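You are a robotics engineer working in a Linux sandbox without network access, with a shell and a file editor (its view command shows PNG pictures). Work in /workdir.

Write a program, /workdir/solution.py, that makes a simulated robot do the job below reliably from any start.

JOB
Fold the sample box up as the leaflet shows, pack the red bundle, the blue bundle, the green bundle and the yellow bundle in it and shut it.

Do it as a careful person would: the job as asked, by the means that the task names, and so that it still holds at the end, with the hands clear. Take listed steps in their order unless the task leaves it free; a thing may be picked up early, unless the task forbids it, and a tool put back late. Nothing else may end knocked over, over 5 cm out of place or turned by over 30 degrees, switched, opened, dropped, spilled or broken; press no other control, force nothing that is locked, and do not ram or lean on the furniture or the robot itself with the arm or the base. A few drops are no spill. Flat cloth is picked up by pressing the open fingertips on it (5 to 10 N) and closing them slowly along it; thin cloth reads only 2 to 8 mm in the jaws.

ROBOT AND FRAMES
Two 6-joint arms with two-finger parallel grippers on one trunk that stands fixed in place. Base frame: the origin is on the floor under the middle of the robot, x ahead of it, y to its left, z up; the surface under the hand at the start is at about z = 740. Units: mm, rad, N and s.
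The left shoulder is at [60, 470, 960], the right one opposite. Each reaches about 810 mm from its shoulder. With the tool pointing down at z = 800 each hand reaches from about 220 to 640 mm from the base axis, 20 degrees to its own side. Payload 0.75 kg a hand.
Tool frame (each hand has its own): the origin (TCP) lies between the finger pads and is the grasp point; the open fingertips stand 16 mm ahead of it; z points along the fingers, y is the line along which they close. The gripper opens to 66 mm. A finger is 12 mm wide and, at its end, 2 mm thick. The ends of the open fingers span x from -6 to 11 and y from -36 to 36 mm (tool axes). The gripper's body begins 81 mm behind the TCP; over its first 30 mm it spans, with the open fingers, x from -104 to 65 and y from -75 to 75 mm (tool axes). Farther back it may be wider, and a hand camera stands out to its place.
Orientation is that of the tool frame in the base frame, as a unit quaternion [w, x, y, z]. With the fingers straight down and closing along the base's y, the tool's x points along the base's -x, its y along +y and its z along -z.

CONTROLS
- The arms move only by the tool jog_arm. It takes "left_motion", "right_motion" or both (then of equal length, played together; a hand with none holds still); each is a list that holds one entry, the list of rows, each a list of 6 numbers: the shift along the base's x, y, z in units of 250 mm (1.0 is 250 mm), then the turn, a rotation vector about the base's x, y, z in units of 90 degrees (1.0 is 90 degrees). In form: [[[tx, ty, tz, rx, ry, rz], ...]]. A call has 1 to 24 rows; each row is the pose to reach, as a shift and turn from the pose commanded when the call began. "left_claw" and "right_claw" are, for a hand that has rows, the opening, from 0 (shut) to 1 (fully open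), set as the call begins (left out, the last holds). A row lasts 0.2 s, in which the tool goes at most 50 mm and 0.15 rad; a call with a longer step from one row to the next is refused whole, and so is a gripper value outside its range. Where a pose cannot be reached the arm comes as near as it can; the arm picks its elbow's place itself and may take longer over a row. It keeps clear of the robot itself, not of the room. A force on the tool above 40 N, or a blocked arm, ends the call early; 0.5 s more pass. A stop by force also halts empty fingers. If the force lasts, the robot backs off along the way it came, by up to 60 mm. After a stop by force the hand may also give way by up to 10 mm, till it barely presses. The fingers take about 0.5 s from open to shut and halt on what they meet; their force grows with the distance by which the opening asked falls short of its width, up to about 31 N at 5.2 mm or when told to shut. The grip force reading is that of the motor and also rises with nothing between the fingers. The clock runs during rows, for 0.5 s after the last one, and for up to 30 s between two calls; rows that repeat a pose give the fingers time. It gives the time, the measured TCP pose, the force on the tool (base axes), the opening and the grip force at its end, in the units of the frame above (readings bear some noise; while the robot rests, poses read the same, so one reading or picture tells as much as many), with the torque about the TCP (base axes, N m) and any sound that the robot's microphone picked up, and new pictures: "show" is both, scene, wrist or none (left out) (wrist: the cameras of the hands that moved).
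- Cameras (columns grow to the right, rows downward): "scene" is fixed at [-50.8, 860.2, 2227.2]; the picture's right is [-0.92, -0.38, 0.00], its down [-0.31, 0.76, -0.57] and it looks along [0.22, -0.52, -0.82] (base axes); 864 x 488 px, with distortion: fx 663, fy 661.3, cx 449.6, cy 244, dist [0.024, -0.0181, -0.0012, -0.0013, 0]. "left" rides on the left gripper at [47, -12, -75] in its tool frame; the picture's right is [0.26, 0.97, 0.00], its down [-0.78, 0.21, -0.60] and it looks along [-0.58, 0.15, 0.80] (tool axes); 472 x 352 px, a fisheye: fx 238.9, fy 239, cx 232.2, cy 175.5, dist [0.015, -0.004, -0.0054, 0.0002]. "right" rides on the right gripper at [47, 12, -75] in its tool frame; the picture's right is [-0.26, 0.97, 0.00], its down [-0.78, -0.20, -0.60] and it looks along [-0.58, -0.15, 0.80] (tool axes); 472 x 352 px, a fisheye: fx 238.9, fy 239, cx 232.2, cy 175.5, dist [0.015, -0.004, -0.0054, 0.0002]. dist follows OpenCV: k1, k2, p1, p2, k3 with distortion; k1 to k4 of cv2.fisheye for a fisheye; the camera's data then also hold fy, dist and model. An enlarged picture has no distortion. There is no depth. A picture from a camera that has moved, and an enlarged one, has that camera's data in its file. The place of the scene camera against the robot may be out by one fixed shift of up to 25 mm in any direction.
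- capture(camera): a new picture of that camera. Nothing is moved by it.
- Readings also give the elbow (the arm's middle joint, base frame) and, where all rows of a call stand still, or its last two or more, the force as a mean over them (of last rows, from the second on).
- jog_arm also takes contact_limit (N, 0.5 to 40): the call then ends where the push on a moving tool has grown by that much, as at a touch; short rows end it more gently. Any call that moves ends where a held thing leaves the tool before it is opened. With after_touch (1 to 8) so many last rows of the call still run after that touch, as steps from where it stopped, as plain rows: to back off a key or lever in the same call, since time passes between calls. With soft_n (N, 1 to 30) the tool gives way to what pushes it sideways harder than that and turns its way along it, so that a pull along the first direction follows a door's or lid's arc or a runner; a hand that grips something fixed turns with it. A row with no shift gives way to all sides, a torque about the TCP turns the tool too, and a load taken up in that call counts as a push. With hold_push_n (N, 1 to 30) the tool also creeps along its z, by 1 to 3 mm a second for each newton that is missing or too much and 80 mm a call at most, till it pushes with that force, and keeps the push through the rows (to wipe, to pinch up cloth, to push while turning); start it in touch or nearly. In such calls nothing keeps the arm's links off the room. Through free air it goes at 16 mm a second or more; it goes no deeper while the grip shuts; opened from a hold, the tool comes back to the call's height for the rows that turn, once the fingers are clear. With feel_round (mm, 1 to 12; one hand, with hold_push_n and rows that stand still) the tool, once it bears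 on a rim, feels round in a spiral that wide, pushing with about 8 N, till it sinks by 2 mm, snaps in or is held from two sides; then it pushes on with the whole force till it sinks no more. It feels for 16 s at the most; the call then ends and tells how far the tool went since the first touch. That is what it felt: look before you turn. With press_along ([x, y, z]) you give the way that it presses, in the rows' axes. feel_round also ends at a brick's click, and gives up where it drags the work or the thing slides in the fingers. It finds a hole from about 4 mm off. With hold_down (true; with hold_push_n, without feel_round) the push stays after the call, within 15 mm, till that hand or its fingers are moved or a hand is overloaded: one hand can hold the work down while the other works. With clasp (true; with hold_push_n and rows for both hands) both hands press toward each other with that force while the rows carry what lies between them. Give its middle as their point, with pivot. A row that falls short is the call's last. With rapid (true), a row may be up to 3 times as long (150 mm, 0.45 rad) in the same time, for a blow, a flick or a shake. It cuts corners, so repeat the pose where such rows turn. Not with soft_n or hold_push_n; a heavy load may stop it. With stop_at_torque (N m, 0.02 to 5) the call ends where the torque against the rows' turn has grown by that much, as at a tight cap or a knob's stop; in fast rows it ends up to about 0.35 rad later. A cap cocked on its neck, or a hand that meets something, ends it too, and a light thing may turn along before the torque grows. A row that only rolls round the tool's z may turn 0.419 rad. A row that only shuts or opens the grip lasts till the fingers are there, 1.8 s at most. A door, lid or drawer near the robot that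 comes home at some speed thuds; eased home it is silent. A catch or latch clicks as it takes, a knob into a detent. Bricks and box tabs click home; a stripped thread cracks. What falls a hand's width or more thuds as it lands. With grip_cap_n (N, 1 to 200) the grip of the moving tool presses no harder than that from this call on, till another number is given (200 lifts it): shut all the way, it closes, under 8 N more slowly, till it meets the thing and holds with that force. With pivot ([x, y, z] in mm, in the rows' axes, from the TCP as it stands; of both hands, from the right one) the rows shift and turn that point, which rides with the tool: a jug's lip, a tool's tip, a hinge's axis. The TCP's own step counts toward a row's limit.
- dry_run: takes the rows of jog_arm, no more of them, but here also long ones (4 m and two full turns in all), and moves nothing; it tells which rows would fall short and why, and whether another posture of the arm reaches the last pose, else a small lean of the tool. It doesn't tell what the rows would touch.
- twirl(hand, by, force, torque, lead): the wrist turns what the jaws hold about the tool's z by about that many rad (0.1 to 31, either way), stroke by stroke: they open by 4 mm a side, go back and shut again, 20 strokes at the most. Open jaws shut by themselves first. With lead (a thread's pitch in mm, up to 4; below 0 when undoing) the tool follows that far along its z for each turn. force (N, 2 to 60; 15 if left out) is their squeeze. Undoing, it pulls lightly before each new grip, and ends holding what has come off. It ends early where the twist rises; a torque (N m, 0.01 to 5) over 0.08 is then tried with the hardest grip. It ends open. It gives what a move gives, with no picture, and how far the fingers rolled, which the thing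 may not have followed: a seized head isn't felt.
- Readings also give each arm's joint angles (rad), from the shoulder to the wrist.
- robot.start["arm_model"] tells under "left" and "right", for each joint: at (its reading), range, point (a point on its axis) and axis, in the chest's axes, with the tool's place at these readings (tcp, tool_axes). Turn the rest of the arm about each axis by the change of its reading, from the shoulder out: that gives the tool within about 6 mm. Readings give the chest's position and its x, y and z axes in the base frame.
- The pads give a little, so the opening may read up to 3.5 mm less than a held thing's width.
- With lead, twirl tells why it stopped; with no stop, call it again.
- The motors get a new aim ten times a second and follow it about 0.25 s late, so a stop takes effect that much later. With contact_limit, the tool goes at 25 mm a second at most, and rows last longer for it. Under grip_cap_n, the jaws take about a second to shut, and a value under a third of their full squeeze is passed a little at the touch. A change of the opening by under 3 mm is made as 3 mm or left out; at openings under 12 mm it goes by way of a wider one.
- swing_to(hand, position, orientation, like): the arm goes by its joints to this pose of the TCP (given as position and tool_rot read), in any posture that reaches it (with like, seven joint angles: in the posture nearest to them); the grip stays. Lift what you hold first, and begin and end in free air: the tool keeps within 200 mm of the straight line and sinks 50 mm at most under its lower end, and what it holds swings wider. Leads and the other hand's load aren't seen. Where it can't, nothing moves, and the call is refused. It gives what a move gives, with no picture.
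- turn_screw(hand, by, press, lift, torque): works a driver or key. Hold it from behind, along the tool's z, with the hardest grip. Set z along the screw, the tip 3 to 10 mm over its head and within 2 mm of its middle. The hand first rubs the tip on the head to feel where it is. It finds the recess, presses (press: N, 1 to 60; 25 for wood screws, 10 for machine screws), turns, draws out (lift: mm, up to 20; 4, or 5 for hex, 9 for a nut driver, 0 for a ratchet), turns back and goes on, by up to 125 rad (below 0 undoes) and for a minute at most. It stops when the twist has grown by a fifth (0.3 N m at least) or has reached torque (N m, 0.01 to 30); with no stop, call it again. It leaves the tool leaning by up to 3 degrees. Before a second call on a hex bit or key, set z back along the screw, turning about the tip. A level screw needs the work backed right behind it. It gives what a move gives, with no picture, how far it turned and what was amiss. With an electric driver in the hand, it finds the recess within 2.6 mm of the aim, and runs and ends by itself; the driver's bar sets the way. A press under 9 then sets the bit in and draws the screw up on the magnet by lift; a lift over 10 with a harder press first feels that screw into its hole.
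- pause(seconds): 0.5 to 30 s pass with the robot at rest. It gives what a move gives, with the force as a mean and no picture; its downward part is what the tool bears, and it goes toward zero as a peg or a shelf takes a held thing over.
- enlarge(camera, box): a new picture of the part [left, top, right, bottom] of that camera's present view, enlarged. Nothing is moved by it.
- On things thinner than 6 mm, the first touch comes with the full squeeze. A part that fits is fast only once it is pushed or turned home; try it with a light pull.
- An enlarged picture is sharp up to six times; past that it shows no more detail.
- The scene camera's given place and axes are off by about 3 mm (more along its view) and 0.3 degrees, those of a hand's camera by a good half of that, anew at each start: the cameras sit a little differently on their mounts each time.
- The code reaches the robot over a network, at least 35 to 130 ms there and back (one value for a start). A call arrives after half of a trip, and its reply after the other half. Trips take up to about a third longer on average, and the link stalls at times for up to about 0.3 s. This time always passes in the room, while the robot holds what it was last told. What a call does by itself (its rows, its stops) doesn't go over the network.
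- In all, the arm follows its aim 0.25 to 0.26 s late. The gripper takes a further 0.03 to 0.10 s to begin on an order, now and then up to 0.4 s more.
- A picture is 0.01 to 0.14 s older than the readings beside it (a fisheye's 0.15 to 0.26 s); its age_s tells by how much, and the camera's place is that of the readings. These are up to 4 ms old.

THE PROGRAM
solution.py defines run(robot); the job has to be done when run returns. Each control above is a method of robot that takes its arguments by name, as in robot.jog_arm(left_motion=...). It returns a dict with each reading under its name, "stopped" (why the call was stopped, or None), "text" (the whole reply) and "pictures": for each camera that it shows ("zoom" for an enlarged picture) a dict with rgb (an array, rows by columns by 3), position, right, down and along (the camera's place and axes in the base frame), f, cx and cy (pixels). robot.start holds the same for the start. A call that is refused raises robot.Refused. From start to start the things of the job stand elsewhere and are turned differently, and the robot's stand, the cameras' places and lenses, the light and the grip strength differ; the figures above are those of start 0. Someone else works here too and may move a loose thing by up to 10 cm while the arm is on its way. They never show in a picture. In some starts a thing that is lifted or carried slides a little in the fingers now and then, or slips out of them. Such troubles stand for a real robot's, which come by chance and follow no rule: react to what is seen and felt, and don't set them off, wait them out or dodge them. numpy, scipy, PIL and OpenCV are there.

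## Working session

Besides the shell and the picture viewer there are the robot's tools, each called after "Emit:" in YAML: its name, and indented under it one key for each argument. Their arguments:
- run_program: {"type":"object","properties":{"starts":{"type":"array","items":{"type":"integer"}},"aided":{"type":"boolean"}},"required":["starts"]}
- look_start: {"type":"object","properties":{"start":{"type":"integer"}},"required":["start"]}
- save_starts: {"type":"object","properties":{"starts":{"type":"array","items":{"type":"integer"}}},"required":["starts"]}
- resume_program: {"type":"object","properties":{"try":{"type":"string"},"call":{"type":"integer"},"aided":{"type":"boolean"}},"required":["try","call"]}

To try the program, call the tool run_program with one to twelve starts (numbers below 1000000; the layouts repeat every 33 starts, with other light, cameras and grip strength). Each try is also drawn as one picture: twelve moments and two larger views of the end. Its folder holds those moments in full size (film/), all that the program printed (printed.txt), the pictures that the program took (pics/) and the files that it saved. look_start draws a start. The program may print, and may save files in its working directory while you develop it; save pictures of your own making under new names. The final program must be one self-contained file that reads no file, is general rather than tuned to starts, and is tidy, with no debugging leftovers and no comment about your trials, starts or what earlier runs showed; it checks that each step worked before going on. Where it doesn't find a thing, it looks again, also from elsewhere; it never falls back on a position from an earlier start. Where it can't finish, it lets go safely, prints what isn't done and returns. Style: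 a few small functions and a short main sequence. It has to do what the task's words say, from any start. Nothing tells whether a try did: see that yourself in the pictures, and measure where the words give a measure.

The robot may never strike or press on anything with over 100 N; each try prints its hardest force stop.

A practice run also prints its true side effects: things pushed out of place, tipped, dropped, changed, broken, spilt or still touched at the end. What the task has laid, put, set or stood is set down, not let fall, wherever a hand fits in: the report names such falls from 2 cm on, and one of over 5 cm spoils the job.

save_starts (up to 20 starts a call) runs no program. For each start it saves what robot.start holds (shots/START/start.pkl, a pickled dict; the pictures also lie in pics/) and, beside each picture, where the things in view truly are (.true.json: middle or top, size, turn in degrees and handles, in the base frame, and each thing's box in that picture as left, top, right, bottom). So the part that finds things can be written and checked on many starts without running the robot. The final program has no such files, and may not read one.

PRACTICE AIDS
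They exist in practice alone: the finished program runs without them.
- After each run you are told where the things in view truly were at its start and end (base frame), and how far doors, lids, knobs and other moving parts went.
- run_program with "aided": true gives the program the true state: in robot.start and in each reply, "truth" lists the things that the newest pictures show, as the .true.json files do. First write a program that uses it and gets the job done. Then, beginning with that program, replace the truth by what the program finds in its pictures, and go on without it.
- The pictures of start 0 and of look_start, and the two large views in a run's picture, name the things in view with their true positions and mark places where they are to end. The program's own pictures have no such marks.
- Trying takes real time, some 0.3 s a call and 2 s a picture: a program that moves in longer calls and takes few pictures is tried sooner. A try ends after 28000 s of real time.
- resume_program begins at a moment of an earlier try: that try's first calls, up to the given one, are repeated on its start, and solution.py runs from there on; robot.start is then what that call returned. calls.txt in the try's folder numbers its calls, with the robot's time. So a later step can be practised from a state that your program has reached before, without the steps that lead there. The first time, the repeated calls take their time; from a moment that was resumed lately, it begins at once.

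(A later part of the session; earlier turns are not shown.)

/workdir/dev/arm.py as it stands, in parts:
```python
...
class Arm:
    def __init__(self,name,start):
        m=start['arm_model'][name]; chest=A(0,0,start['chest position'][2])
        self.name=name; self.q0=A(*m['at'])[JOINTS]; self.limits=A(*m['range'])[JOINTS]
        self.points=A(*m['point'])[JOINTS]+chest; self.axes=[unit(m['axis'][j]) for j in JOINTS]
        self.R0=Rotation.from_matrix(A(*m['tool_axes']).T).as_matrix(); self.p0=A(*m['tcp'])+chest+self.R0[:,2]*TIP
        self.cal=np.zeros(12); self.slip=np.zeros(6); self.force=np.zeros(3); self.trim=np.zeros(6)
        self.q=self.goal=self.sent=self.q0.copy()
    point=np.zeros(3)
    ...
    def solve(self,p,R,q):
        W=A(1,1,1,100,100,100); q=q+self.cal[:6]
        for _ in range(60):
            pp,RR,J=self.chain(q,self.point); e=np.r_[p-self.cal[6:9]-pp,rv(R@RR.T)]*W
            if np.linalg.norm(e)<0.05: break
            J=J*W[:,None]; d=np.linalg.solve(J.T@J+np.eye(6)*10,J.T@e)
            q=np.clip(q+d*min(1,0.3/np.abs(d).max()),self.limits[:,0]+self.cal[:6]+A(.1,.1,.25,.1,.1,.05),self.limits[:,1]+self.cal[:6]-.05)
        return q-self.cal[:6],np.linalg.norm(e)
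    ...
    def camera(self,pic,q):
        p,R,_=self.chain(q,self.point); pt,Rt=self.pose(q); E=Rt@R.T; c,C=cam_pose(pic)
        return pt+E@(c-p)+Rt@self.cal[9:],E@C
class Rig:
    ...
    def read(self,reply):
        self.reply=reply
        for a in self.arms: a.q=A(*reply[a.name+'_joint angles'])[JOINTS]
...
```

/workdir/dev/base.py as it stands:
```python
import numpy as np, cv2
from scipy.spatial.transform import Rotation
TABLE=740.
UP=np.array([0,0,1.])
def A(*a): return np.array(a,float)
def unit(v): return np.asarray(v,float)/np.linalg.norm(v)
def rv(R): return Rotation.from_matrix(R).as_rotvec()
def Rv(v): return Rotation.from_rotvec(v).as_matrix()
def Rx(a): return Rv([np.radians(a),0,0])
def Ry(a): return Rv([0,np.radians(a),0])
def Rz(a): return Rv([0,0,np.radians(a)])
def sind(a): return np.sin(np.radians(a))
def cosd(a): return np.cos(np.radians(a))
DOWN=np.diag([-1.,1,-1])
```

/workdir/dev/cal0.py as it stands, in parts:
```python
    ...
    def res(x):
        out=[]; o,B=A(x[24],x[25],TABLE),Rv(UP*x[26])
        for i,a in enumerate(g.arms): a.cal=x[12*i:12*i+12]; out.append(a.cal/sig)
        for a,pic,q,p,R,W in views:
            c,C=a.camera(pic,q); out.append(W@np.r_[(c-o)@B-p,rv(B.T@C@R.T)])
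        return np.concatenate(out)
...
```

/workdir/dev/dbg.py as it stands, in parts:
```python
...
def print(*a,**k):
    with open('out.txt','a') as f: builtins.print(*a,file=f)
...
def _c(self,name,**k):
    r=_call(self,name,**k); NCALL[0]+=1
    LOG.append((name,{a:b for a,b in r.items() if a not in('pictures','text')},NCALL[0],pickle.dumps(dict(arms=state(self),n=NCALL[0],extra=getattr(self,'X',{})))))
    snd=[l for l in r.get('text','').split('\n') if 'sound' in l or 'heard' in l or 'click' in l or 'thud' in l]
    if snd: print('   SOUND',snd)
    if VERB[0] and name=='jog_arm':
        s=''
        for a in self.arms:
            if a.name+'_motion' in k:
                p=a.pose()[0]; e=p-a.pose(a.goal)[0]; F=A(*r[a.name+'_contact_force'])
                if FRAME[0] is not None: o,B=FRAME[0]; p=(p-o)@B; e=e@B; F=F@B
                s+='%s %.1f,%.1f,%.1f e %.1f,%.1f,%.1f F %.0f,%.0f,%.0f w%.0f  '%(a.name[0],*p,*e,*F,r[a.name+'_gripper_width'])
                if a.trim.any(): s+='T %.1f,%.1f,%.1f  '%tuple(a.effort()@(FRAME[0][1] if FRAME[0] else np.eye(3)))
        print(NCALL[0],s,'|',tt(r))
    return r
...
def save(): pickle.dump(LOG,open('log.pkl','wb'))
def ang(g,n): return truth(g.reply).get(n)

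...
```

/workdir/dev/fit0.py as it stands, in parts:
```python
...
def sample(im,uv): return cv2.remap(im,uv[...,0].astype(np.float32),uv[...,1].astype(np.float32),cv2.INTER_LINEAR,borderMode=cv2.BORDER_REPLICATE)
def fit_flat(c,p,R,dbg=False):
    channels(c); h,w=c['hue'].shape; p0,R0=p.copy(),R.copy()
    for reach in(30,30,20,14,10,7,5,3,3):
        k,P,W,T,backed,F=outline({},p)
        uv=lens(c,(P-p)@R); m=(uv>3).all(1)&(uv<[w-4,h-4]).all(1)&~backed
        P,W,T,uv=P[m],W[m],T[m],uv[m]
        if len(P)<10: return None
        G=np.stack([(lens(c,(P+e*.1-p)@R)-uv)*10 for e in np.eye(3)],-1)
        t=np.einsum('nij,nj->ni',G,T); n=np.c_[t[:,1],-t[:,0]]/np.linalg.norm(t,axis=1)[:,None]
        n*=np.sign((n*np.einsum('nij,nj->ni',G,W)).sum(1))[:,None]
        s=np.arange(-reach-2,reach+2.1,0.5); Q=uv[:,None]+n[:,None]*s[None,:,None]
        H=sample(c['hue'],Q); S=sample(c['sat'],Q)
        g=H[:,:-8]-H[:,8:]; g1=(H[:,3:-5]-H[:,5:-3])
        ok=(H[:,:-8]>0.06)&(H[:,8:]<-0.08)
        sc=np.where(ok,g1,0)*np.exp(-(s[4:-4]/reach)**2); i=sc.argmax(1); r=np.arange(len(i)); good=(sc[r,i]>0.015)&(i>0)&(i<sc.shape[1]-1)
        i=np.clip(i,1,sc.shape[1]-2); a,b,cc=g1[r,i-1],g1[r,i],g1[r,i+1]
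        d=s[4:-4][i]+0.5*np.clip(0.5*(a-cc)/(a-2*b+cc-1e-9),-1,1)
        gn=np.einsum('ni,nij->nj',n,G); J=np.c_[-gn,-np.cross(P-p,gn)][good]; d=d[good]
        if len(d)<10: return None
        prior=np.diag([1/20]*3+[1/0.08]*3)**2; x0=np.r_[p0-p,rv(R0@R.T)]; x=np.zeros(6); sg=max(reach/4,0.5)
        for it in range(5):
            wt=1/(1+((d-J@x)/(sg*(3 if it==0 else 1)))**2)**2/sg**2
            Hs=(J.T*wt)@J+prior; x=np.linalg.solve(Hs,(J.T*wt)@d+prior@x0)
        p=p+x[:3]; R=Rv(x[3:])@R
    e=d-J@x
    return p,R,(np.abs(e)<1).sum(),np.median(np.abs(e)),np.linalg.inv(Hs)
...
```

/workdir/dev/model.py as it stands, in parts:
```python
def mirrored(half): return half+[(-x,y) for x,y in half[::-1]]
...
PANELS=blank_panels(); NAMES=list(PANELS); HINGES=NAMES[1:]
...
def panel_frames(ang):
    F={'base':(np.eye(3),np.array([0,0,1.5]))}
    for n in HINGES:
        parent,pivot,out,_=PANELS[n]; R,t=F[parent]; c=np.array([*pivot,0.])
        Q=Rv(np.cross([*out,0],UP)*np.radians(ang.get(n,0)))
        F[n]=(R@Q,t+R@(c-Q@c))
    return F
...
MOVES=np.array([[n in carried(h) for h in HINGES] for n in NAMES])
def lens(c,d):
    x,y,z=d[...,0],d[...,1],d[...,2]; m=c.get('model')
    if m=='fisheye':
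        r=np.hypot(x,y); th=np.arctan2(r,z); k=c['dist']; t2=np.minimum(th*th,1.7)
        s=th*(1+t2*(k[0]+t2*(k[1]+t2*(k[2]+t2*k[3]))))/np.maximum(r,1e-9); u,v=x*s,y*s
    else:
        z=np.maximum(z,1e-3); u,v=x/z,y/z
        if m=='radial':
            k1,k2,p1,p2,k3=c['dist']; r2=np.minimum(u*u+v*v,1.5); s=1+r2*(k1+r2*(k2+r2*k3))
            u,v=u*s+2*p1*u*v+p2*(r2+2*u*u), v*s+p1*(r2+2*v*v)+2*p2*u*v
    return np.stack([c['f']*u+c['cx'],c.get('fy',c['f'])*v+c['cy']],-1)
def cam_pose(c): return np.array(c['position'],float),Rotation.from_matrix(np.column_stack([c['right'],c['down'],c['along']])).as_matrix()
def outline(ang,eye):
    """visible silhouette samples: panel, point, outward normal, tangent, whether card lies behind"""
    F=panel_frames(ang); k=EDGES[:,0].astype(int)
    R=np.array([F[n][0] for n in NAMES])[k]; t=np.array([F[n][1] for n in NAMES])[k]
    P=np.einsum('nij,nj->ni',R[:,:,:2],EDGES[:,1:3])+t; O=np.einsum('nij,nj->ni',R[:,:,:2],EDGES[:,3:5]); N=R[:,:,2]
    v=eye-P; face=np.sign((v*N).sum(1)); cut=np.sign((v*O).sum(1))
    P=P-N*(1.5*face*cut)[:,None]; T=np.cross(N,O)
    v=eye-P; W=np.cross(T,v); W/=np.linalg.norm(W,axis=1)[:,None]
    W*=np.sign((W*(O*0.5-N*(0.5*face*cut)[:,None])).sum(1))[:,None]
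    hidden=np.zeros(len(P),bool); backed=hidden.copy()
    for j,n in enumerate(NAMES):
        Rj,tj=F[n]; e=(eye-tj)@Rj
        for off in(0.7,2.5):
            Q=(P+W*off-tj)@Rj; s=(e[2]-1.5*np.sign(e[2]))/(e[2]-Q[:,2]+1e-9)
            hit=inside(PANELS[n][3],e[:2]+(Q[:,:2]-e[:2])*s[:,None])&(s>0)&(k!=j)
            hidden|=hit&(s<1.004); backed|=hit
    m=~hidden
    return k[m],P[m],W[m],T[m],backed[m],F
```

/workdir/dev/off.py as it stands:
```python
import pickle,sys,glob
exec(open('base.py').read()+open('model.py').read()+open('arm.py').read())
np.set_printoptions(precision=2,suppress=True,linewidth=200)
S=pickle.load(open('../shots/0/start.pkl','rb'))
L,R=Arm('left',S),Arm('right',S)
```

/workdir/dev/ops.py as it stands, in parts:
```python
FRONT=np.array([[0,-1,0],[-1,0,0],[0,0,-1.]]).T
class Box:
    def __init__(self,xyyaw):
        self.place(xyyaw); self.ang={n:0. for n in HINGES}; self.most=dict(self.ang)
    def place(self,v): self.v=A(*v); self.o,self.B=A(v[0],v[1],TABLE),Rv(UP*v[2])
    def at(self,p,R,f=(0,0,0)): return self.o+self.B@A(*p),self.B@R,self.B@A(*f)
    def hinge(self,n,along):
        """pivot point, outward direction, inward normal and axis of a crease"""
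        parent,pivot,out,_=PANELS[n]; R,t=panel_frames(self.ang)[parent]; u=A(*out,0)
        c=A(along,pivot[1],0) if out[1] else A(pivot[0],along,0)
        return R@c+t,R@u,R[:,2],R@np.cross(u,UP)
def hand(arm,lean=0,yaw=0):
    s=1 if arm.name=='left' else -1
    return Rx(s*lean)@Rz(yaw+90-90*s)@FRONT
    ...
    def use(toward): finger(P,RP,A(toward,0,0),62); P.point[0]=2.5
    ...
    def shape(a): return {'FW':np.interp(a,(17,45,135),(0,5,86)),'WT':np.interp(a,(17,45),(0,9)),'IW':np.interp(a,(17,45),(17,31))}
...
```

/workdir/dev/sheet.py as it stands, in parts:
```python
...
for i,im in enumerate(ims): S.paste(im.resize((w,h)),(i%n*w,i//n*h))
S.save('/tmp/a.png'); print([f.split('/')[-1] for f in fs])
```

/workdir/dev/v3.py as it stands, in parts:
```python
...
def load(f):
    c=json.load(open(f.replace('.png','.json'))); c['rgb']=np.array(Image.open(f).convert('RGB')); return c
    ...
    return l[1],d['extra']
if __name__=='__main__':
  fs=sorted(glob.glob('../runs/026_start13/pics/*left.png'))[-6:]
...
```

```bash
cd /workdir/dev; cat > tr.py <<'E'
import json,glob,pickle
def things(s):
    T=[]
    for f in glob.glob('/workdir/shots/%d/pics/*.true.json'%s):
        for t in json.load(open(f))['things']:
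            c=t.get('centre',t.get('top'))
            if not any(u['name']==t['name'] and u.get('centre',u.get('top'))==c for u in T): T.append(t)
    return T
E
python3 - <<'E'
exec(open('tr.py').read())
import numpy as np
for s in range(33):
    T=things(s); b=[t for t in T if t['name']=='sample box']; l=[t for t in T if t['name']=='leaflet']
    print(s,'box',[(int(t['centre'][0]),int(t['centre'][1]),int(t['yaw'])) for t in b],'lf',[(int(t['centre'][0]),int(t['centre'][1]),int(t['yaw'])) for t in l],sorted([(int(t['centre'][0]),int(t['centre'][1]),int(t['yaw'])%180) for t in T if t['name']=='bundle'],key=lambda v:-v[1]))
E
```

```text
0 box [(393, -12, -179)] lf [] [(324, 312, 112), (404, 286, 99), (312, -465, 95), (435, -564, 33)]
1 box [(432, 69, 175)] lf [] [(462, 425, 129), (547, 391, 100), (535, -349, 156), (467, -445, 119)]
2 box [(477, 54, -179)] lf [] [(660, 412, 175), (290, 342, 104), (669, -281, 96), (394, -442, 27)]
3 box [(429, 21, 152)] lf [] [(373, 360, 5), (671, 269, 128), (526, -295, 146), (454, -415, 37)]
4 box [(410, 162, 156)] lf [] [(295, 424, 123), (595, 420, 59), (642, -205, 171), (361, -431, 127)]
5 box [(472, 75, 154)] lf [] [(608, 455, 37), (386, 312, 68), (650, -360, 77), (445, -369, 116)]
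6 box [(446, 8, 165)] lf [] [(306, 323, 24), (496, 319, 117), (617, -264, 56), (323, -456, 101)]
7 box [(426, 49, -166)] lf [] [(494, 512, 91), (327, 309, 138), (376, -359, 92), (573, -364, 149)]
8 box [(354, 4, -180)] lf [] [(542, 299, 92), (383, 293, 22), (337, -398, 170), (403, -533, 88)]
9 box [(435, -5, -179)] lf [] [(459, 319, 5), (577, 309, 61), (333, -398, 60), (497, -442, 35)]
10 box [(443, 116, -179)] lf [] [(439, 422, 55), (328, 359, 4), (312, -268, 161), (539, -316, 130)]
11 box [(404, 6, 158)] lf [] [(324, 365, 112), (581, 294, 105), (589, -443, 4), (396, -512, 132)]
12 box [(389, 82, 149)] lf [] [(499, 467, 91), (366, 373, 28), (418, -364, 105), (635, -416, 157)]
13 box [(407, 94, -174)] lf [] [(498, 373, 179), (550, 304, 4), (515, -348, 0), (420, -371, 78)]
14 box [(383, 61, -175)] lf [] [(320, 413, 158), (494, 353, 151), (630, -380, 151), (419, -389, 90)]
15 box [(446, 88, -177)] lf [] [(533, 361, 104), (334, 353, 47), (281, -292, 75), (473, -511, 146)]
16 box [(357, -1, 173)] lf [] [(563, 359, 176), (456, 282, 6), (644, -287, 0)]
17 box [(410, 38, 152)] lf [] [(422, 459, 119), (511, 314, 123), (549, -257, 105), (276, -407, 49)]
18 box [(402, 22, 149)] lf [] [(600, 423, 86), (410, 334, 16), (546, -251, 82), (438, -405, 52)]
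19 box [(471, 48, -180)] lf [] [(394, 378, 123), (603, 317, 173), (289, -259, 100), (428, -421, 63)]
20 box [(438, 91, -178)] lf [] [(402, 433, 61), (325, 331, 113), (323, -301, 93), (534, -432, 53)]
21 box [(446, 106, -175)] lf [] [(574, 430, 143), (626, 315, 138), (374, -328, 145), (485, -338, 110)]
22 box [(466, 52, -178)] lf [] [(358, 374, 55), (468, 373, 69), (566, -363, 108), (384, -366, 105)]
23 box [(402, 55, 159)] lf [] [(560, 290, 94), (690, 148, 115), (342, -419, 167), (472, -479, 178)]
24 box [(385, 66, 149)] lf [] [(358, 404, 30), (676, 306, 46), (361, -326, 84), (487, -446, 131)]
25 box [(453, 109, -176)] lf [] [(560, 478, 151), (413, 412, 1), (342, -287, 73), (735, -294, 83)]
26 box [(428, 68, 159)] lf [] [(380, 432, 104), (563, 348, 173), (506, -268, 125), (443, -382, 175)]
27 box [(340, 50, 148)] lf [] [(283, 355, 78), (450, 348, 140), (500, -326, 134), (324, -416, 85)]
28 box [(409, -71, 31)] lf [] [(427, 497, 52), (633, 291, 128), (392, -345, 109), (620, -361, 11)]
29 box [(388, 42, 175)] lf [] [(365, 311, 124), (532, 305, 86), (293, -379, 122), (426, -461, 101)]
30 box [(330, 2, 179)] lf [] [(405, 328, 146), (267, 312, 57), (515, -380, 104), (306, -521, 42)]
31 box [(351, 131, -171)] lf [] [(371, 448, 124), (548, 362, 66), (423, -363, 56), (313, -405, 142)]
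32 box [(444, 177, -166)] lf [] [(641, 493, 80), (387, 465, 81), (450, -252, 46), (482, -370, 97)]
```

```bash
cd /workdir/dev; cat > top.py <<'E'
exec(open('off.py').read()+open('tr.py').read())
from PIL import Image
def topview(c,z=TABLE,res=4.,X=(100,900),Y=(-800,800)):
    x,y=np.meshgrid(np.arange(X[1],X[0],-res),np.arange(Y[1],Y[0],-res),indexing='ij'); P=np.stack([x,y,0*x+z],-1); p,R=cam_pose(c); d=(P-p)@R
    uv=lens(c,d).astype(np.float32); uv[d[...,2]<0.2*np.linalg.norm(d,axis=-1)]=-10
    return cv2.remap(c['rgb'],uv[...,0],uv[...,1],cv2.INTER_LINEAR)
if __name__=='__main__':
    ss=eval(sys.argv[1]); ims=[]
    for s in ss:
        S=pickle.load(open('../shots/%d/start.pkl'%s,'rb')); im=topview(S['pictures']['scene'],res=5.); cv2.putText(im,str(s),(3,14),0,.5,(255,255,0)); 
        cv2.rectangle(im,((800-400)//5,(900-640)//5),((800+420)//5,(900-200)//5),(255,0,0)); ims.append(im)
    Image.fromarray(np.vstack([np.hstack(ims[i:i+4]) for i in range(0,len(ims),4)])).save('/tmp/a.png')
E
python3 top.py "list(range(32))"
```

```text
(no output)
```

View /tmp/a.png

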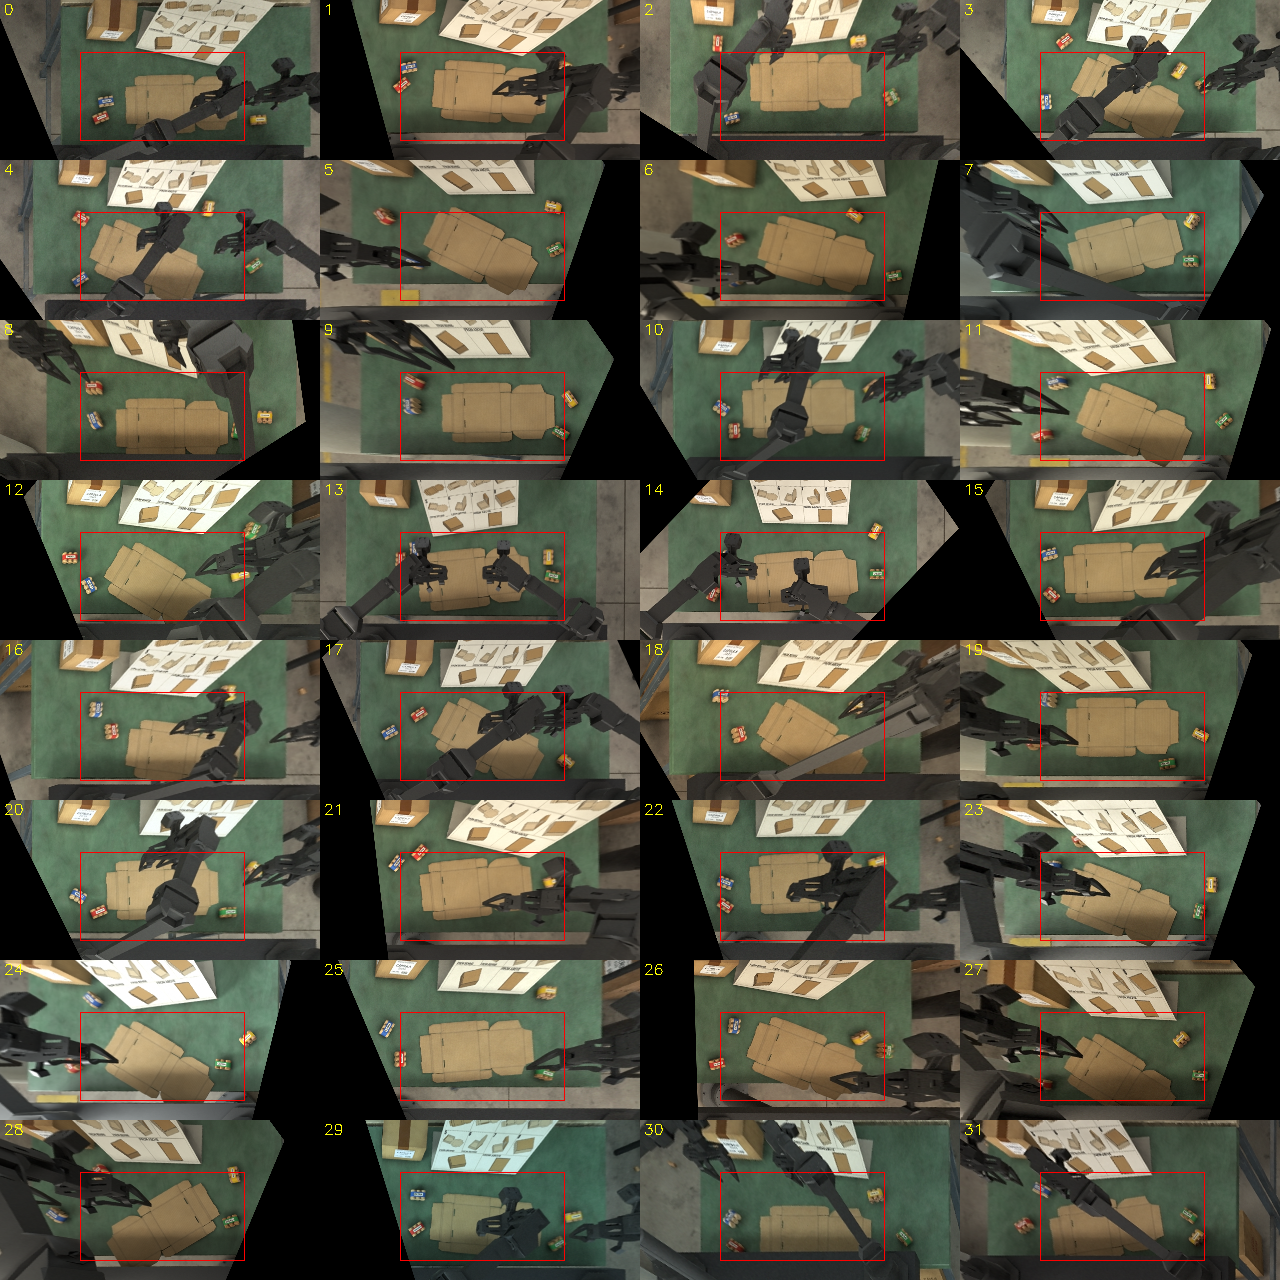

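```bash
cd /workdir/dev; cat > c1.py <<'E'
exec(open('off.py').read()+open('tr.py').read()+open('fit0.py').read())
for s in range(33):
    S=pickle.load(open('../shots/%d/start.pkl'%s,'rb')); b=[t for t in things(s) if t['name']=='sample box'][0]; o,B=A(*b['centre']),Rz(b['yaw']); out=''
    for n,c in S['pictures'].items():
        L=np.log(cv2.GaussianBlur(c['rgb'].astype(np.float32),(0,0),0.7)+8); p,R=cam_pose(c); h,w=L.shape[:2]; r=[]
        for xs,ys in((np.arange(-60,61,10),np.arange(-120,250,10)),(np.r_[-230:-190:8,190:230:8],np.arange(-200,300,20))):
            P=np.array([(x,y,0) for x in xs for y in ys])@B.T+o; d=(P-p)@R; uv=lens(c,d); m=(d[:,2]>0)&(uv>2).all(1)&(uv<[w-3,h-3]).all(1)
            if m.sum()<30: r.append(None); continue
            v=sample(L,uv[m][None])[0]; k=(v[:,0]-v[:,2]>0.25) if not r else (v[:,1]-v[:,0]>0.15)
            v=v[k]; r.append(None if len(v)<15 else '%+.2f %+.2f %.1f'%(np.median(v[:,0]-v[:,1]),np.median(v[:,1]-v[:,2]),np.median(v[:,1])))
        out+=' | %s c %-15s m %-15s'%(n[0],r[0] or '',r[1] or '')
    if s%2 or s>26: print(s,out)
E
python3 c1.py
```

```text
1  | s c +0.21 +0.37 5.0 m -0.16 +0.27 4.7 | r c +0.17 +0.34 5.1 m -0.18 +0.22 4.8 | l c +0.23 +0.39 4.9 m                
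3  | s c +0.15 +0.34 5.1 m -0.20 +0.25 4.8 | r c +0.15 +0.33 5.3 m -0.19 +0.25 5.1 | l c +0.17 +0.35 5.1 m -0.17 +0.25 4.6
5  | s c +0.19 +0.35 4.9 m -0.17 +0.24 4.6 | r c +0.15 +0.32 5.2 m -0.20 +0.21 4.9 | l c +0.19 +0.35 5.0 m -0.17 +0.25 4.6
7  | s c +0.11 +0.30 5.1 m -0.26 +0.20 4.7 | r c +0.12 +0.23 5.2 m -0.21 +0.14 4.5 | l c +0.09 +0.27 5.2 m -0.29 +0.17 4.9
9  | s c +0.17 +0.34 4.9 m -0.19 +0.24 4.6 | r c +0.18 +0.35 5.2 m -0.18 +0.26 4.8 | l c +0.12 +0.29 5.1 m -0.22 +0.19 4.8
11  | s c +0.17 +0.38 5.0 m -0.19 +0.27 4.8 | r c +0.14 +0.34 5.1 m -0.22 +0.26 4.9 | l c +0.16 +0.37 5.1 m -0.19 +0.28 4.9
13  | s c +0.18 +0.34 4.9 m -0.19 +0.23 4.6 | r c +0.14 +0.30 5.1 m -0.21 +0.22 4.8 | l c +0.20 +0.32 5.1 m -0.15 +0.24 4.9
15  | s c +0.17 +0.37 5.0 m -0.18 +0.27 4.6 | r c +0.15 +0.36 5.1 m -0.19 +0.26 4.7 | l c +0.17 +0.37 5.2 m -0.18 +0.28 4.9
17  | s c +0.16 +0.32 4.9 m -0.20 +0.22 4.7 | r c +0.17 +0.35 5.1 m -0.19 +0.27 4.9 | l c +0.18 +0.34 5.1 m -0.17 +0.24 4.5
19  | s c +0.18 +0.39 4.9 m -0.19 +0.27 4.5 | r c +0.19 +0.38 5.0 m                 | l c +0.18 +0.40 5.0 m                
21  | s c +0.18 +0.36 5.0 m -0.17 +0.26 4.7 | r c +0.19 +0.35 5.1 m                 | l c +0.15 +0.34 5.1 m -0.18 +0.21 4.9
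23  | s c +0.16 +0.34 5.0 m -0.20 +0.24 4.8 | r c +0.15 +0.32 5.2 m -0.21 +0.24 4.9 | l c +0.25 +0.37 5.2 m                
25  | s c +0.14 +0.33 5.1 m -0.22 +0.22 4.8 | r c +0.16 +0.32 5.3 m -0.20 +0.24 4.9 | l c +0.15 +0.33 5.2 m -0.21 +0.23 4.8
27  | s c +0.24 +0.42 4.3 m -0.16 +0.31 4.5 | r c +0.13 +0.35 5.0 m -0.24 +0.25 5.0 | l c +0.17 +0.35 5.1 m -0.21 +0.26 4.8
28  | s c +0.17 +0.34 4.8 m -0.20 +0.23 4.5 | r c +0.17 +0.33 5.0 m -0.20 +0.23 4.8 | l c +0.19 +0.37 5.0 m -0.18 +0.26 4.8
29  | s c -0.01 +0.28 5.0 m -0.37 +0.17 4.6 | r c +0.20 +0.38 5.1 m -0.18 +0.29 5.0 | l c +0.07 +0.30 5.0 m -0.30 +0.20 4.8
30  | s c +0.11 +0.31 4.7 m -0.28 +0.20 4.6 | r c +0.14 +0.32 5.0 m -0.24 +0.22 4.8 | l c +0.13 +0.33 4.9 m -0.27 +0.22 4.9
31  | s c +0.19 +0.32 4.7 m -0.18 +0.22 4.5 | r c +0.07 +0.25 5.0 m -0.31 +0.16 5.0 | l c +0.14 +0.31 5.1 m -0.22 +0.21 4.7
32  | s c +0.16 +0.35 4.8 m -0.20 +0.25 4.4 | r c +0.22 +0.39 5.1 m                 | l c +0.16 +0.38 5.1 m -0.21 +0.26 4.8
```

```bash
cd /workdir/dev; mkdir -p old; cp *.py old/; python3 - <<'E'
s=open('model.py').read()
a=s.index('def lens'); b=s.index('def outline')
open('model.py','w').write(s[:a]+s[b:]+'''class Box:
    """Where the box stands and how far each crease is folded. side is -1 where its lid points to the robot's left: the frame is then mirrored."""
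    def __init__(self,place,side=1):
        self.side=side; self.put(place); self.ang={n:0. for n in HINGES}
    def put(self,place):
        self.place=A(*place); self.o=A(place[0],place[1],TABLE); self.B=Rv(UP*place[2])*[self.side,1,1]
    def at(self,p,R,force=(0,0,0)):
        """A fingertip pose and push, from the box's frame to the base frame."""
        return self.world(A(*p)),self.B@R*[1,self.side,1],self.B@A(*force)
    def world(self,p): return self.o+p@self.B.T
    def local(self,p): return (p-self.o)@self.B
''')
E
cat > see.py <<'E'
CELL=5.
GRID=np.stack(np.meshgrid(np.arange(0,900,CELL),np.arange(-800,800,CELL),indexing='ij'),-1)
def cam_pose(pic): return A(*pic['position']),Rotation.from_matrix(np.column_stack([pic['right'],pic['down'],pic['along']])).as_matrix()
def sample(image,uv): return cv2.remap(image,uv[...,0].astype(np.float32),uv[...,1].astype(np.float32),cv2.INTER_LINEAR)
class View:
    """A hand camera's picture, its colours balanced on the mat, with the camera's place and axes."""
    def __init__(self,pic,arm):
        self.pic,self.arm,self.q=pic,arm,arm.q.copy(); self.eye,self.axes=arm.camera(pic,self.q)
        self.log=np.log(cv2.GaussianBlur(pic['rgb'].astype(np.float32),(0,0),0.7)+8)
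        hue,warmth=self.log[...,0]-self.log[...,1],self.log[...,1]-self.log[...,2]
        green=(warmth-hue>0.33)&(self.log[...,1]>3.8)
        if green.mean()>0.04: arm.cast=np.median(hue[green])+0.19,np.median(warmth[green])-0.24
        self.hue,self.warmth=hue-np.float32(arm.cast[0]),warmth-np.float32(arm.cast[1])
        self.card=((self.hue>0.05)&(self.warmth>0.17)).astype(np.float32); self.mat=((self.hue<-0.08)&(self.warmth>0.1)).astype(np.float32)
    def project(self,points):
        """Pixels of base-frame points through the fisheye lens."""
        c=self.pic; d=(points-self.eye)@self.axes; r=np.hypot(d[...,0],d[...,1]); angle=np.arctan2(r,d[...,2])
        scale=angle*np.polyval([*c['dist'][::-1],1],np.minimum(angle**2,1.7))/np.maximum(r,1e-9)
        return d[...,:2]*scale[...,None]*[c['f'],c['fy']]+[c['cx'],c['cy']]
    def from_above(self,image,height=0.):
        """The image laid on GRID, for things at that height over the table."""
        return sample(image,self.project(np.dstack([GRID,np.full(GRID.shape[:2],TABLE+height)])))
    def profiles(self,box):
        """The box's edges in view: panel, point, pixel, outward pixel direction, its rate of shift with the point, whether card lies behind."""
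        panel,P,W,T,backed=outline(box.ang,box.local(self.eye)); P=box.world(P); uv=self.project(P)
        G=np.stack([self.project(P+e)-uv for e in np.eye(3)],-1); along=np.einsum('nij,nj->ni',G,T@box.B.T)
        out=along[:,::-1]*[1,-1]/np.linalg.norm(along,axis=1)[:,None]; out*=np.sign((out*np.einsum('nij,nj->ni',G,W@box.B.T)).sum(1))[:,None]
        seen=(uv>3).all(1)&(uv<A(*self.hue.shape[::-1])-4).all(1)&(np.linalg.norm(along,axis=1)>0.2)
        return [x[seen] for x in(panel,P,uv,out,np.einsum('ni,nij->nj',out,G),backed)]
def shadow(box,eye=A(400,0,1e6)):
    """The cells of GRID that the box hides from an eye."""
    image=np.zeros(GRID.shape[:2],np.uint8)
    for n,(R,t) in panel_frames(box.ang).items():
        P=box.world(A(*PANELS[n][3])@R[:,:2].T+t); P=eye+(P-eye)*((eye[2]-TABLE)/np.maximum(eye[2]-P[:,2:],20))
        cv2.fillPoly(image,[((P[:,:2]-GRID[0,0])[:,::-1]/CELL*8).astype(np.int32)],1,shift=3)
    return image
def search(views,box,turns,span):
    """Move the box, by up to span and by one of the turns, to where its shape best matches the card seen on the mat."""
    start=box.place; n=int(span/CELL); best=-np.inf,start
    maps=[cv2.copyMakeBorder(v.from_above(v.card-v.mat),n,n,n,n,cv2.BORDER_CONSTANT) for v in views]
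    for turn in np.radians(turns):
        box.put(start+[0,0,turn]); score=0
        for v,seen in zip(views,maps):
            shape=shadow(box,v.eye); score=score+cv2.matchTemplate(seen,2*shape.astype(np.float32)-cv2.dilate(shape,np.ones((13,13))),cv2.TM_CCORR)
        if score.max()>best[0]: best=score.max(),start+[*(A(*np.unravel_index(score.argmax(),score.shape))-n)*CELL,turn]
    box.put(best[1])
def rim_offsets(view,uv,out,reach):
    """How far along each direction card gives way to mat, in pixels; nan where it does not."""
    s=np.arange(-reach-2,reach+2.1,0.5); H=sample(view.hue,uv[:,None]+out[:,None]*s[None,:,None]); slope=H[:,3:-5]-H[:,5:-3]; s=s[4:-4]
    score=np.where((H[:,:-8]>0.05)&(H[:,8:]<-0.07),slope,0)*np.exp(-(s/reach)**2); i=score.argmax(1).clip(1,len(s)-2); rows=np.arange(len(i))
    a,b,c=slope[rows,i-1],slope[rows,i],slope[rows,i+1]
    return np.where(score[rows,i]>0.015,s[i]+0.5*np.clip(0.5*(a-c)/(a-2*b+c-1e-9),-1,1),np.nan)
def fit(views,box,box_play,crease_play,camera_play,reaches):
    """Fit the box's place, its creases and the cameras to the card's rim on the mat, each within its play. Gives the misses in pixels and the information matrix."""
    play=np.r_[box_play,box_play,box_play/150,np.radians([crease_play.get(n,0.01) for n in HINGES]),np.tile(np.repeat([camera_play,camera_play/250],3),len(views))]
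    prior=np.diag(play**-2.); moved=np.zeros(len(play))
    for reach in reaches:
        J,miss=[],[]; frames=panel_frames(box.ang)
        pivots=box.world(A(*[frames[n][0]@A(*PANELS[n][1],0)+frames[n][1] for n in HINGES]))
        axes=box.side*A(*[frames[n][0]@np.cross([*PANELS[n][2],0],UP) for n in HINGES])@box.B.T
        for i,v in enumerate(views):
            panel,P,uv,out,rate,backed=v.profiles(box)
            if not len(P): continue
            offset=rim_offsets(v,uv,out,reach); rows=np.zeros((len(P),len(play))); use=~backed&np.isfinite(offset)
            rows[:,:2]=rate[:,:2]; rows[:,2]=np.cross(P-box.o,rate)[:,2]
            rows[:,3:17]=(np.cross(axes,P[:,None]-pivots)*rate[:,None]).sum(2)*MOVES[panel]
            rows[:,17+6*i:23+6*i]=-np.c_[rate,np.cross(P-v.eye,rate)]
            J+=list(rows[use]); miss+=list(offset[use])
        if len(miss)<10: return np.zeros(0),prior
        J,miss=A(*J),A(*miss); x=np.zeros(len(play)); width=max(reach/4,0.6)
        for wide in(3,1,1,1,1):
            weighted=J.T/(width*(1+((miss-J@x)/(width*wide))**2))**2; info=weighted@J+prior; x=np.linalg.solve(info,weighted@miss-prior@moved)
        moved+=x; box.put(box.place+x[:3])
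        for n,turn in zip(HINGES,np.degrees(x[3:17])): box.ang[n]+=turn
        for v,shift in zip(views,x[17:].reshape(-1,6)): v.eye,v.axes=v.eye+shift[:3],Rv(shift[3:])@v.axes
    return np.abs(miss-J@x),info
def evidence(views,box,creases):
    """How well the pictures bear out the edges of the panels that hang on these creases."""
    total=0
    for v in views:
        panel,_,uv,out,_,backed=v.profiles(box); use=MOVES[panel][:,[HINGES.index(n) for n in creases]].any(1)
        if not use.any(): continue
        across=uv[use,None]+out[use,None]*A(-4,-1.5,1.5,4)[:,None]; card,mat,shade=[sample(m,across) for m in(v.card,v.mat,v.log[...,1])]
        rim=card[:,0]*(mat[:,3]-card[:,3])+0.5*card[:,1]*mat[:,2]
        step=card[:,0]*card[:,3]*(np.minimum(np.abs(shade[:,1]-shade[:,2])/0.08,1)-0.3)
        total+=(np.where(backed[use],step,rim)-mat[:,0]).sum()
    return total
def scan(views,box,crease,low,high):
    """Set a crease to the angle in that range that the pictures bear out best."""
    def score(angle):
        box.ang[crease]=angle; return evidence(views,box,[crease])
    best=max(np.arange(low,high+1,3.),key=score); box.ang[crease]=max(best+A(-2,-1,0,1,2),key=score)
E
python3 - <<'E'
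s=open('model.py').read()
s=s.replace("return k[m],P[m],W[m],T[m],backed[m],F","return k[m],P[m],W[m],T[m],backed[m]")
open('model.py','w').write(s)
s=open('arm.py').read()
s=s.replace("self.q=self.goal=self.sent=self.q0.copy()","self.q=self.goal=self.sent=self.q0.copy(); self.cast=(0,0)")
open('arm.py','w').write(s)
E
sed -i "s/open('arm.py').read())/open('arm.py').read()+open('see.py').read())/" off.py
cat > v4.py <<'E'
exec(open('off.py').read()+open('tr.py').read())
import time
for s in range(0,33):
    S=pickle.load(open('../shots/%d/start.pkl'%s,'rb')); b=[t for t in things(s) if t['name']=='sample box'][0]; out='%d %s %d'%(s,b['centre'][:2],b['yaw']%360); t0=time.time()
    for n in('left','right'):
        a=Arm(n,S); res=[]
        for yaw in(0,np.pi):
            v=View(S['pictures'][n],a); box=Box((400,0,yaw)); search([v],box,range(-90,90,6),250); pl=box.place
            miss,_=fit([v],box,.01,{},20,(30,30,20,14,10,7,5,3,3)); res.append(((miss<1).sum(),pl))
        res.sort(key=lambda r:-r[0]); out+=' | %d/%d %.0f %.0f %.0f'%(res[0][0],res[1][0],*res[0][1][:2],np.degrees(res[0][1][2])%360)
    print(out,'%.1f'%(time.time()-t0))
E
python3 v4.py
```

```text
0 [393.0, -12.0] 181 | 247/101 390 -5 180 | 249/105 405 -25 174 0.7
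1 [432.0, 69.0] 175 | 95/44 430 65 174 | 124/50 410 60 180 0.6
2 [477.0, 54.0] 181 | 71/29 465 40 180 | 182/64 490 80 180 0.6
3 [429.0, 21.0] 152 | 184/67 455 30 150 | 203/74 440 5 150 0.7
4 [410.0, 162.0] 156 | 198/94 435 155 156 | 81/43 415 180 156 0.7
5 [472.0, 75.0] 154 | 180/77 485 50 156 | 189/72 470 90 156 0.7
6 [446.0, 8.0] 165 | 175/64 460 10 162 | 252/95 450 5 162 0.7
7 [426.0, 49.0] 194 | 43/33 420 20 198 | 236/90 410 40 198 0.6
8 [354.0, 4.0] 180 | 139/53 355 25 174 | 122/46 345 30 180 0.7
9 [435.0, -5.0] 181 | 229/90 430 -5 186 | 114/46 440 15 180 0.7
10 [443.0, 116.0] 181 | 65/37 465 105 180 | 239/97 470 125 180 0.7
11 [404.0, 6.0] 158 | 150/62 425 15 150 | 152/96 425 -5 156 0.7
12 [389.0, 82.0] 149 | 185/81 400 75 144 | 168/70 420 55 150 0.7
13 [407.0, 94.0] 186 | 249/108 405 115 186 | 147/79 400 105 186 0.6
14 [383.0, 61.0] 185 | 76/45 390 60 192 | 211/89 415 30 180 0.6
15 [446.0, 88.0] 183 | 246/99 455 120 180 | 247/93 455 95 180 0.6
16 [357.0, -1.0] 173 | 88/55 345 5 168 | 148/85 390 -10 168 0.6
17 [410.0, 38.0] 152 | 167/82 385 40 150 | 171/74 425 40 150 0.5
18 [402.0, 22.0] 149 | 140/74 395 15 144 | 163/64 405 40 144 0.5
19 [471.0, 48.0] 180 | 110/49 455 35 180 | 231/89 465 35 180 0.5
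20 [438.0, 91.0] 182 | 108/50 405 110 168 | 251/99 445 90 186 0.5
21 [446.0, 106.0] 185 | 110/45 425 75 192 | 239/103 465 85 186 0.5
22 [466.0, 52.0] 182 | 175/65 450 60 186 | 242/98 475 65 180 0.5
23 [402.0, 55.0] 159 | 186/83 375 60 156 | 84/48 425 50 156 0.5
24 [385.0, 66.0] 149 | 177/79 395 70 150 | 143/69 395 55 150 0.5
25 [453.0, 109.0] 184 | 239/94 465 110 186 | 240/100 455 140 180 0.5
26 [428.0, 68.0] 159 | 156/70 440 75 162 | 160/82 415 80 162 0.5
27 [340.0, 50.0] 148 | 128/54 330 55 150 | 136/63 350 65 150 0.5
28 [409.0, -71.0] 31 | 64/23 410 -75 36 | 142/71 405 -60 30 0.5
29 [388.0, 42.0] 175 | 133/50 395 50 174 | 223/92 405 35 174 0.5
30 [330.0, 2.0] 179 | 151/64 340 10 180 | 161/69 310 -15 186 0.5
31 [351.0, 131.0] 189 | 115/46 345 120 192 | 135/64 380 125 186 0.5
32 [444.0, 177.0] 194 | 42/25 470 175 204 | 140/69 440 200 192 0.5
```

```bash
cd /workdir/dev; cat > v5.py <<'E'
exec(open('off.py').read()+open('tr.py').read())
from PIL import Image
ims=[]; VS=[]
for s in range(0,33):
    S=pickle.load(open('../shots/%d/start.pkl'%s,'rb')); T=things(s); b=[t for t in T if t['name']=='sample box'][0]
    for n in('left','right'):
        a=Arm(n,S); v=View(S['pictures'][n],a); box=Box((400,0,np.radians(b['yaw']))); search([v],box,range(-12,13,6),250)
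        miss,_=fit([v],box,.01,{},20,(30,30,20,14,10,7,5,3,3)); true=Box((*b['centre'][:2],np.radians(b['yaw'])))
        if (miss<1).sum()<100: continue
        v.eye=true.world(box.local(v.eye)); v.axes=true.B@box.B.T@v.axes
        for t in T:
            if t['name']!='bundle': continue
            u,w=np.meshgrid(np.arange(-50,50.),np.arange(-40,40.)); P=np.stack([u,w,0*u+8],-1)@Rz(t['yaw']).T+t['centre']; uv=v.project(P)
            if (uv>0).all() and (uv<[472,352]).all() and np.linalg.norm((v.eye-t['centre'])[:2])<300: ims.append(sample(v.pic['rgb'],uv)); VS.append((sample(v.hue,uv),sample(v.warmth,uv)))
print(len(ims)); ims=ims[:40]+[ims[0]*0]*(40-len(ims))
Image.fromarray(np.vstack([np.hstack(ims[i:i+8]) for i in range(0,40,8)])).resize((1280,640),Image.BICUBIC).save('/tmp/a.png')
for h,w in VS[:16]: print(np.median(h[33:47,18:28]),np.median(w[33:47,18:28]),'cork %.2f %.2f'%(np.median(h[56:60,25:75]),np.median(w[56:60,25:75])))
E
python3 v5.py | cut -c1-80
```

```text
46
0.61537874 0.19321075 cork 0.46 0.31
0.041412264 0.11897296 cork 0.03 0.08
-0.61362135 0.55474126 cork 0.29 0.46
-0.14543438 -0.2007986 cork 0.16 0.30
0.01569115 0.6664558 cork 0.17 0.29
-0.2546757 -0.30679476 cork 0.15 0.21
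-0.24031627 -0.23747593 cork 0.13 0.17
0.0065136435 0.069881484 cork 0.05 0.17
-0.3094924 -0.33690193 cork 0.16 0.28
-0.77490723 0.58381724 cork 0.22 0.43
-0.397937 -0.43481708 cork 0.14 0.29
0.18300024 0.91229486 cork 0.16 0.30
-0.75302577 0.6193677 cork 0.27 0.41
0.21206607 1.1024935 cork 0.09 0.25
-0.66764295 0.59107894 cork 0.26 0.44
1.0012957 0.1583225 cork 0.25 0.40
```

View /tmp/a.png

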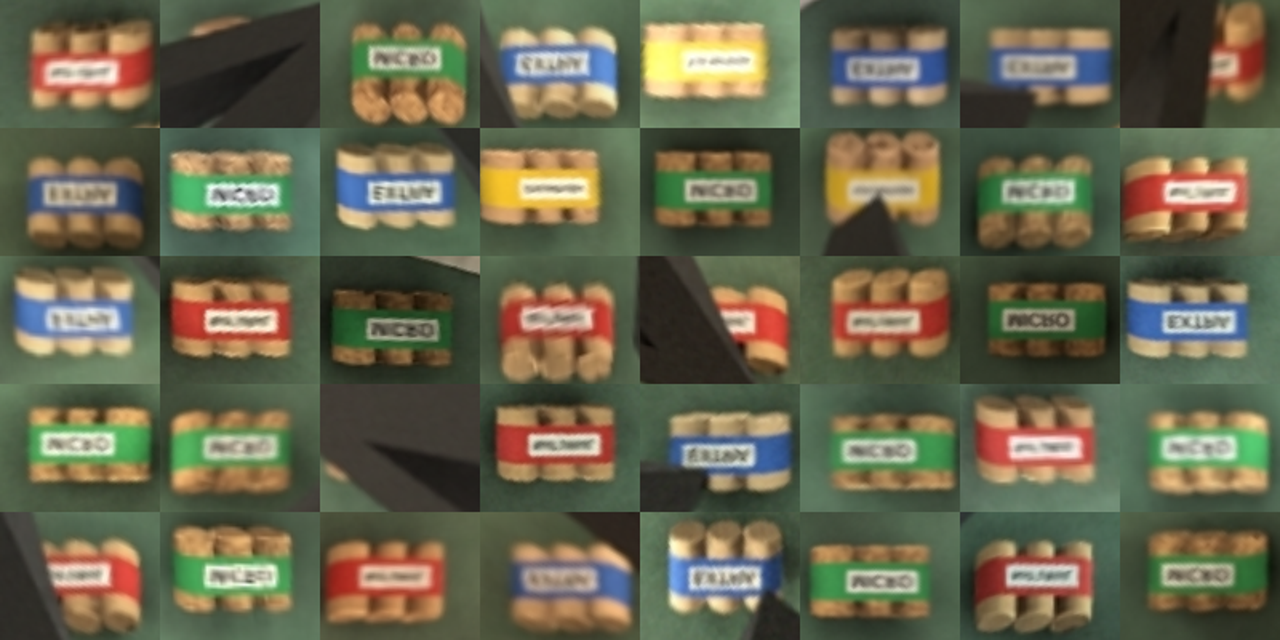

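```bash
cd /workdir/dev; cat e12.py e13.py e14.py; tail -12 ../runs/034*/solution.py | cut -c1-200; cut -c1-250 ../runs/034*/out.txt | tail; python3 - <<'E'
exec(open('off.py').read())
print(L.limits, R.limits)
E
```

```text
@guarded
def run(robot):
    g,box,look=resumed(robot); L,R=g.arms; VERB[0]=0; look()
    ratchet(g,box,{L:('IW',0,hand(L,0,90),46.8),R:('FL',0,hand(R,0,-90),40.7)},40,look); print(NCALL[0])
    for n,x in(('LS',35),('RS',-35)):
        P,H=(L,R) if n=='LS' else (R,L)
        hold(g,box,H,x,0,hand(H,28)); fold_edge(g,box,P,n,0,49.3,hand(P,28),140); rise(g,H,z=100); look(); print(tt(g.reply),NCALL[0])
    for n,x in(('LW',30),('RW',-30)):
        P,H=(R,L) if n=='LW' else (L,R)
        hold(g,box,H,x,240,hand(H,28)); fold_edge(g,box,P,n,240,41,hand(P,28),160); rise(g,H,z=100); look(); print(tt(g.reply),NCALL[0])
@guarded
def run(robot):
    g,box,look=resumed(robot); L,R=g.arms; VERB[0]=0; look()
    fold_edge(g,box,R,L,'RS',0,49.3,hand(R,28),hand(L,28),(-35,0),140); look(); print(tt(g.reply),NCALL[0])
    for n,x in(('LF',25),('RF',-25)):
        fold_ear(g,box,L,R,n,hand(L,15),hand(R,32),(x,10)); look(); print(tt(g.reply),NCALL[0])
    for n,x in(('LB',25),('RB',-25)):
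        fold_ear(g,box,R,L,n,hand(R,20),hand(L,28),(x,-10)); look(); print(tt(g.reply),NCALL[0])
@guarded
def run(robot):
    g,box,look=resumed(robot); L,R=g.arms; VERB[0]=0; look()
    P,H,n=R,L,'RS'; RP,RH=hand(R,35),hand(L,35)
    contact=lambda a:edge_contact({**box.ang,n:a},n,0,49.3)
    finger(P,RP,A(1,0,0),40); tips(H,RH); start=box.ang[n]
    stage(g,box,{P:(contact(start)[0],RP),H:(A(-35,0,0),RH)},claw={P:40,H:50})
    hold(g,box,H,-35,0,RH,17)
    fold(g,box,P,contact,RP,start,130,200,wait=0.5); look(); print('rest',tt(g.reply))
    def go(top,tau,wait):
        g.move({P:[box.at(contact(a)[0],RP,contact(a)[1]*t) for a,t in zip(np.linspace(70,top,6),np.linspace(0,tau,6))]},step=8,hold=2); look(); a0=tt(g.reply)
        g.call('pause',seconds=wait); look(); a1=ang(g,n); F=g.reply['right_contact_force']
        g.move({P:[box.at(contact(a)[0],RP,contact(a)[1]*tau*l) for a,l in zip(np.linspace(top,60,8),np.linspace(1,-1,8).clip(0))]},step=12); look(); a2=ang(g,n)
        g.call('pause',seconds=5); look(); print(top,tau,wait,a0,'|',a1,F,'rest',a2,ang(g,n))
    go(140,200,3); go(148,300,3); go(155,400,3); go(160,550,3)
    print(tt(g.reply))
    return g,box,aided_look(g,box)
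@guarded
def run(robot):
    g,box,look=resumed(robot); L,R=g.arms; VERB[0]=0; look()
    ratchet(g,box,{L:('IW',0,hand(L,0,90),46.8),R:('FL',0,hand(R,0,-90),40.7)},40,look); print(NCALL[0])
    for n,x in(('LS',35),('RS',-35)):
        P,H=(L,R) if n=='LS' else (R,L)
        hold(g,box,H,x,0,hand(H,28)); fold_edge(g,box,P,n,0,49.3,hand(P,28),140); rise(g,H,z=100); look(); print(tt(g.reply),NCALL[0])
    for n,x in(('LW',30),('RW',-30)):
        P,H=(R,L) if n=='LW' else (L,R)
        hold(g,box,H,x,240,hand(H,28)); fold_edge(g,box,P,n,240,41,hand(P,28),160); rise(g,H,z=100); look(); print(tt(g.reply),NCALL[0])
CK=b'gASV3A4AAAAAAAB9lCiMBGFybXOUfZQojARsZWZ0lH2UKIwEbmFtZZRoA4wCcTCUjBZudW1weS5fY29yZS5tdWx0aWFycmF5lIwMX3JlY29uc3RydWN0lJOUjAVudW1weZSMB25kYXJyYXmUk5RLAIWUQwFilIeUUpQoSwFLBoWUaAqMBWR0eXBllJOUjAJmOJS
   MISS left 93.8 [ 363.6 -154.6  768.2]
   MISS left 91.6 [ 357.8 -154.7  771.2]
   MISS left 95.0 [ 351.5 -154.9  773. ]
   MISS left 78.1 [ 344.9 -155.   773.5]
   MISS left 53.2 [ 337.8 -155.1  772.5]
   MISS left 55.4 [ 329.8 -155.2  769.8]
   STOP None ['row 1 (row 1: the arm would meet the other arm; short by 16.0 mm and 0.017 rad)']
   STOP None ['row 2 (row 2: the arm would meet the other arm; short by 25.0 mm and 0.017 rad)']
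LB=-1 LS=80 LW=13 RW=14 WT=-1 433,89,742 y-179 t0 169
wall 173 calls 169
[[-3.05  3.05]
 [-1.82  1.22]
 [ 0.03  3.11]
 [-3.05  3.05]
 [-1.83  2.2 ]
 [-3.05  3.05]] [[-3.05  3.05]
 [-1.82  1.22]
 [ 0.03  3.11]
 [-3.05  3.05]
 [-1.83  2.2 ]
 [-3.05  3.05]]
```

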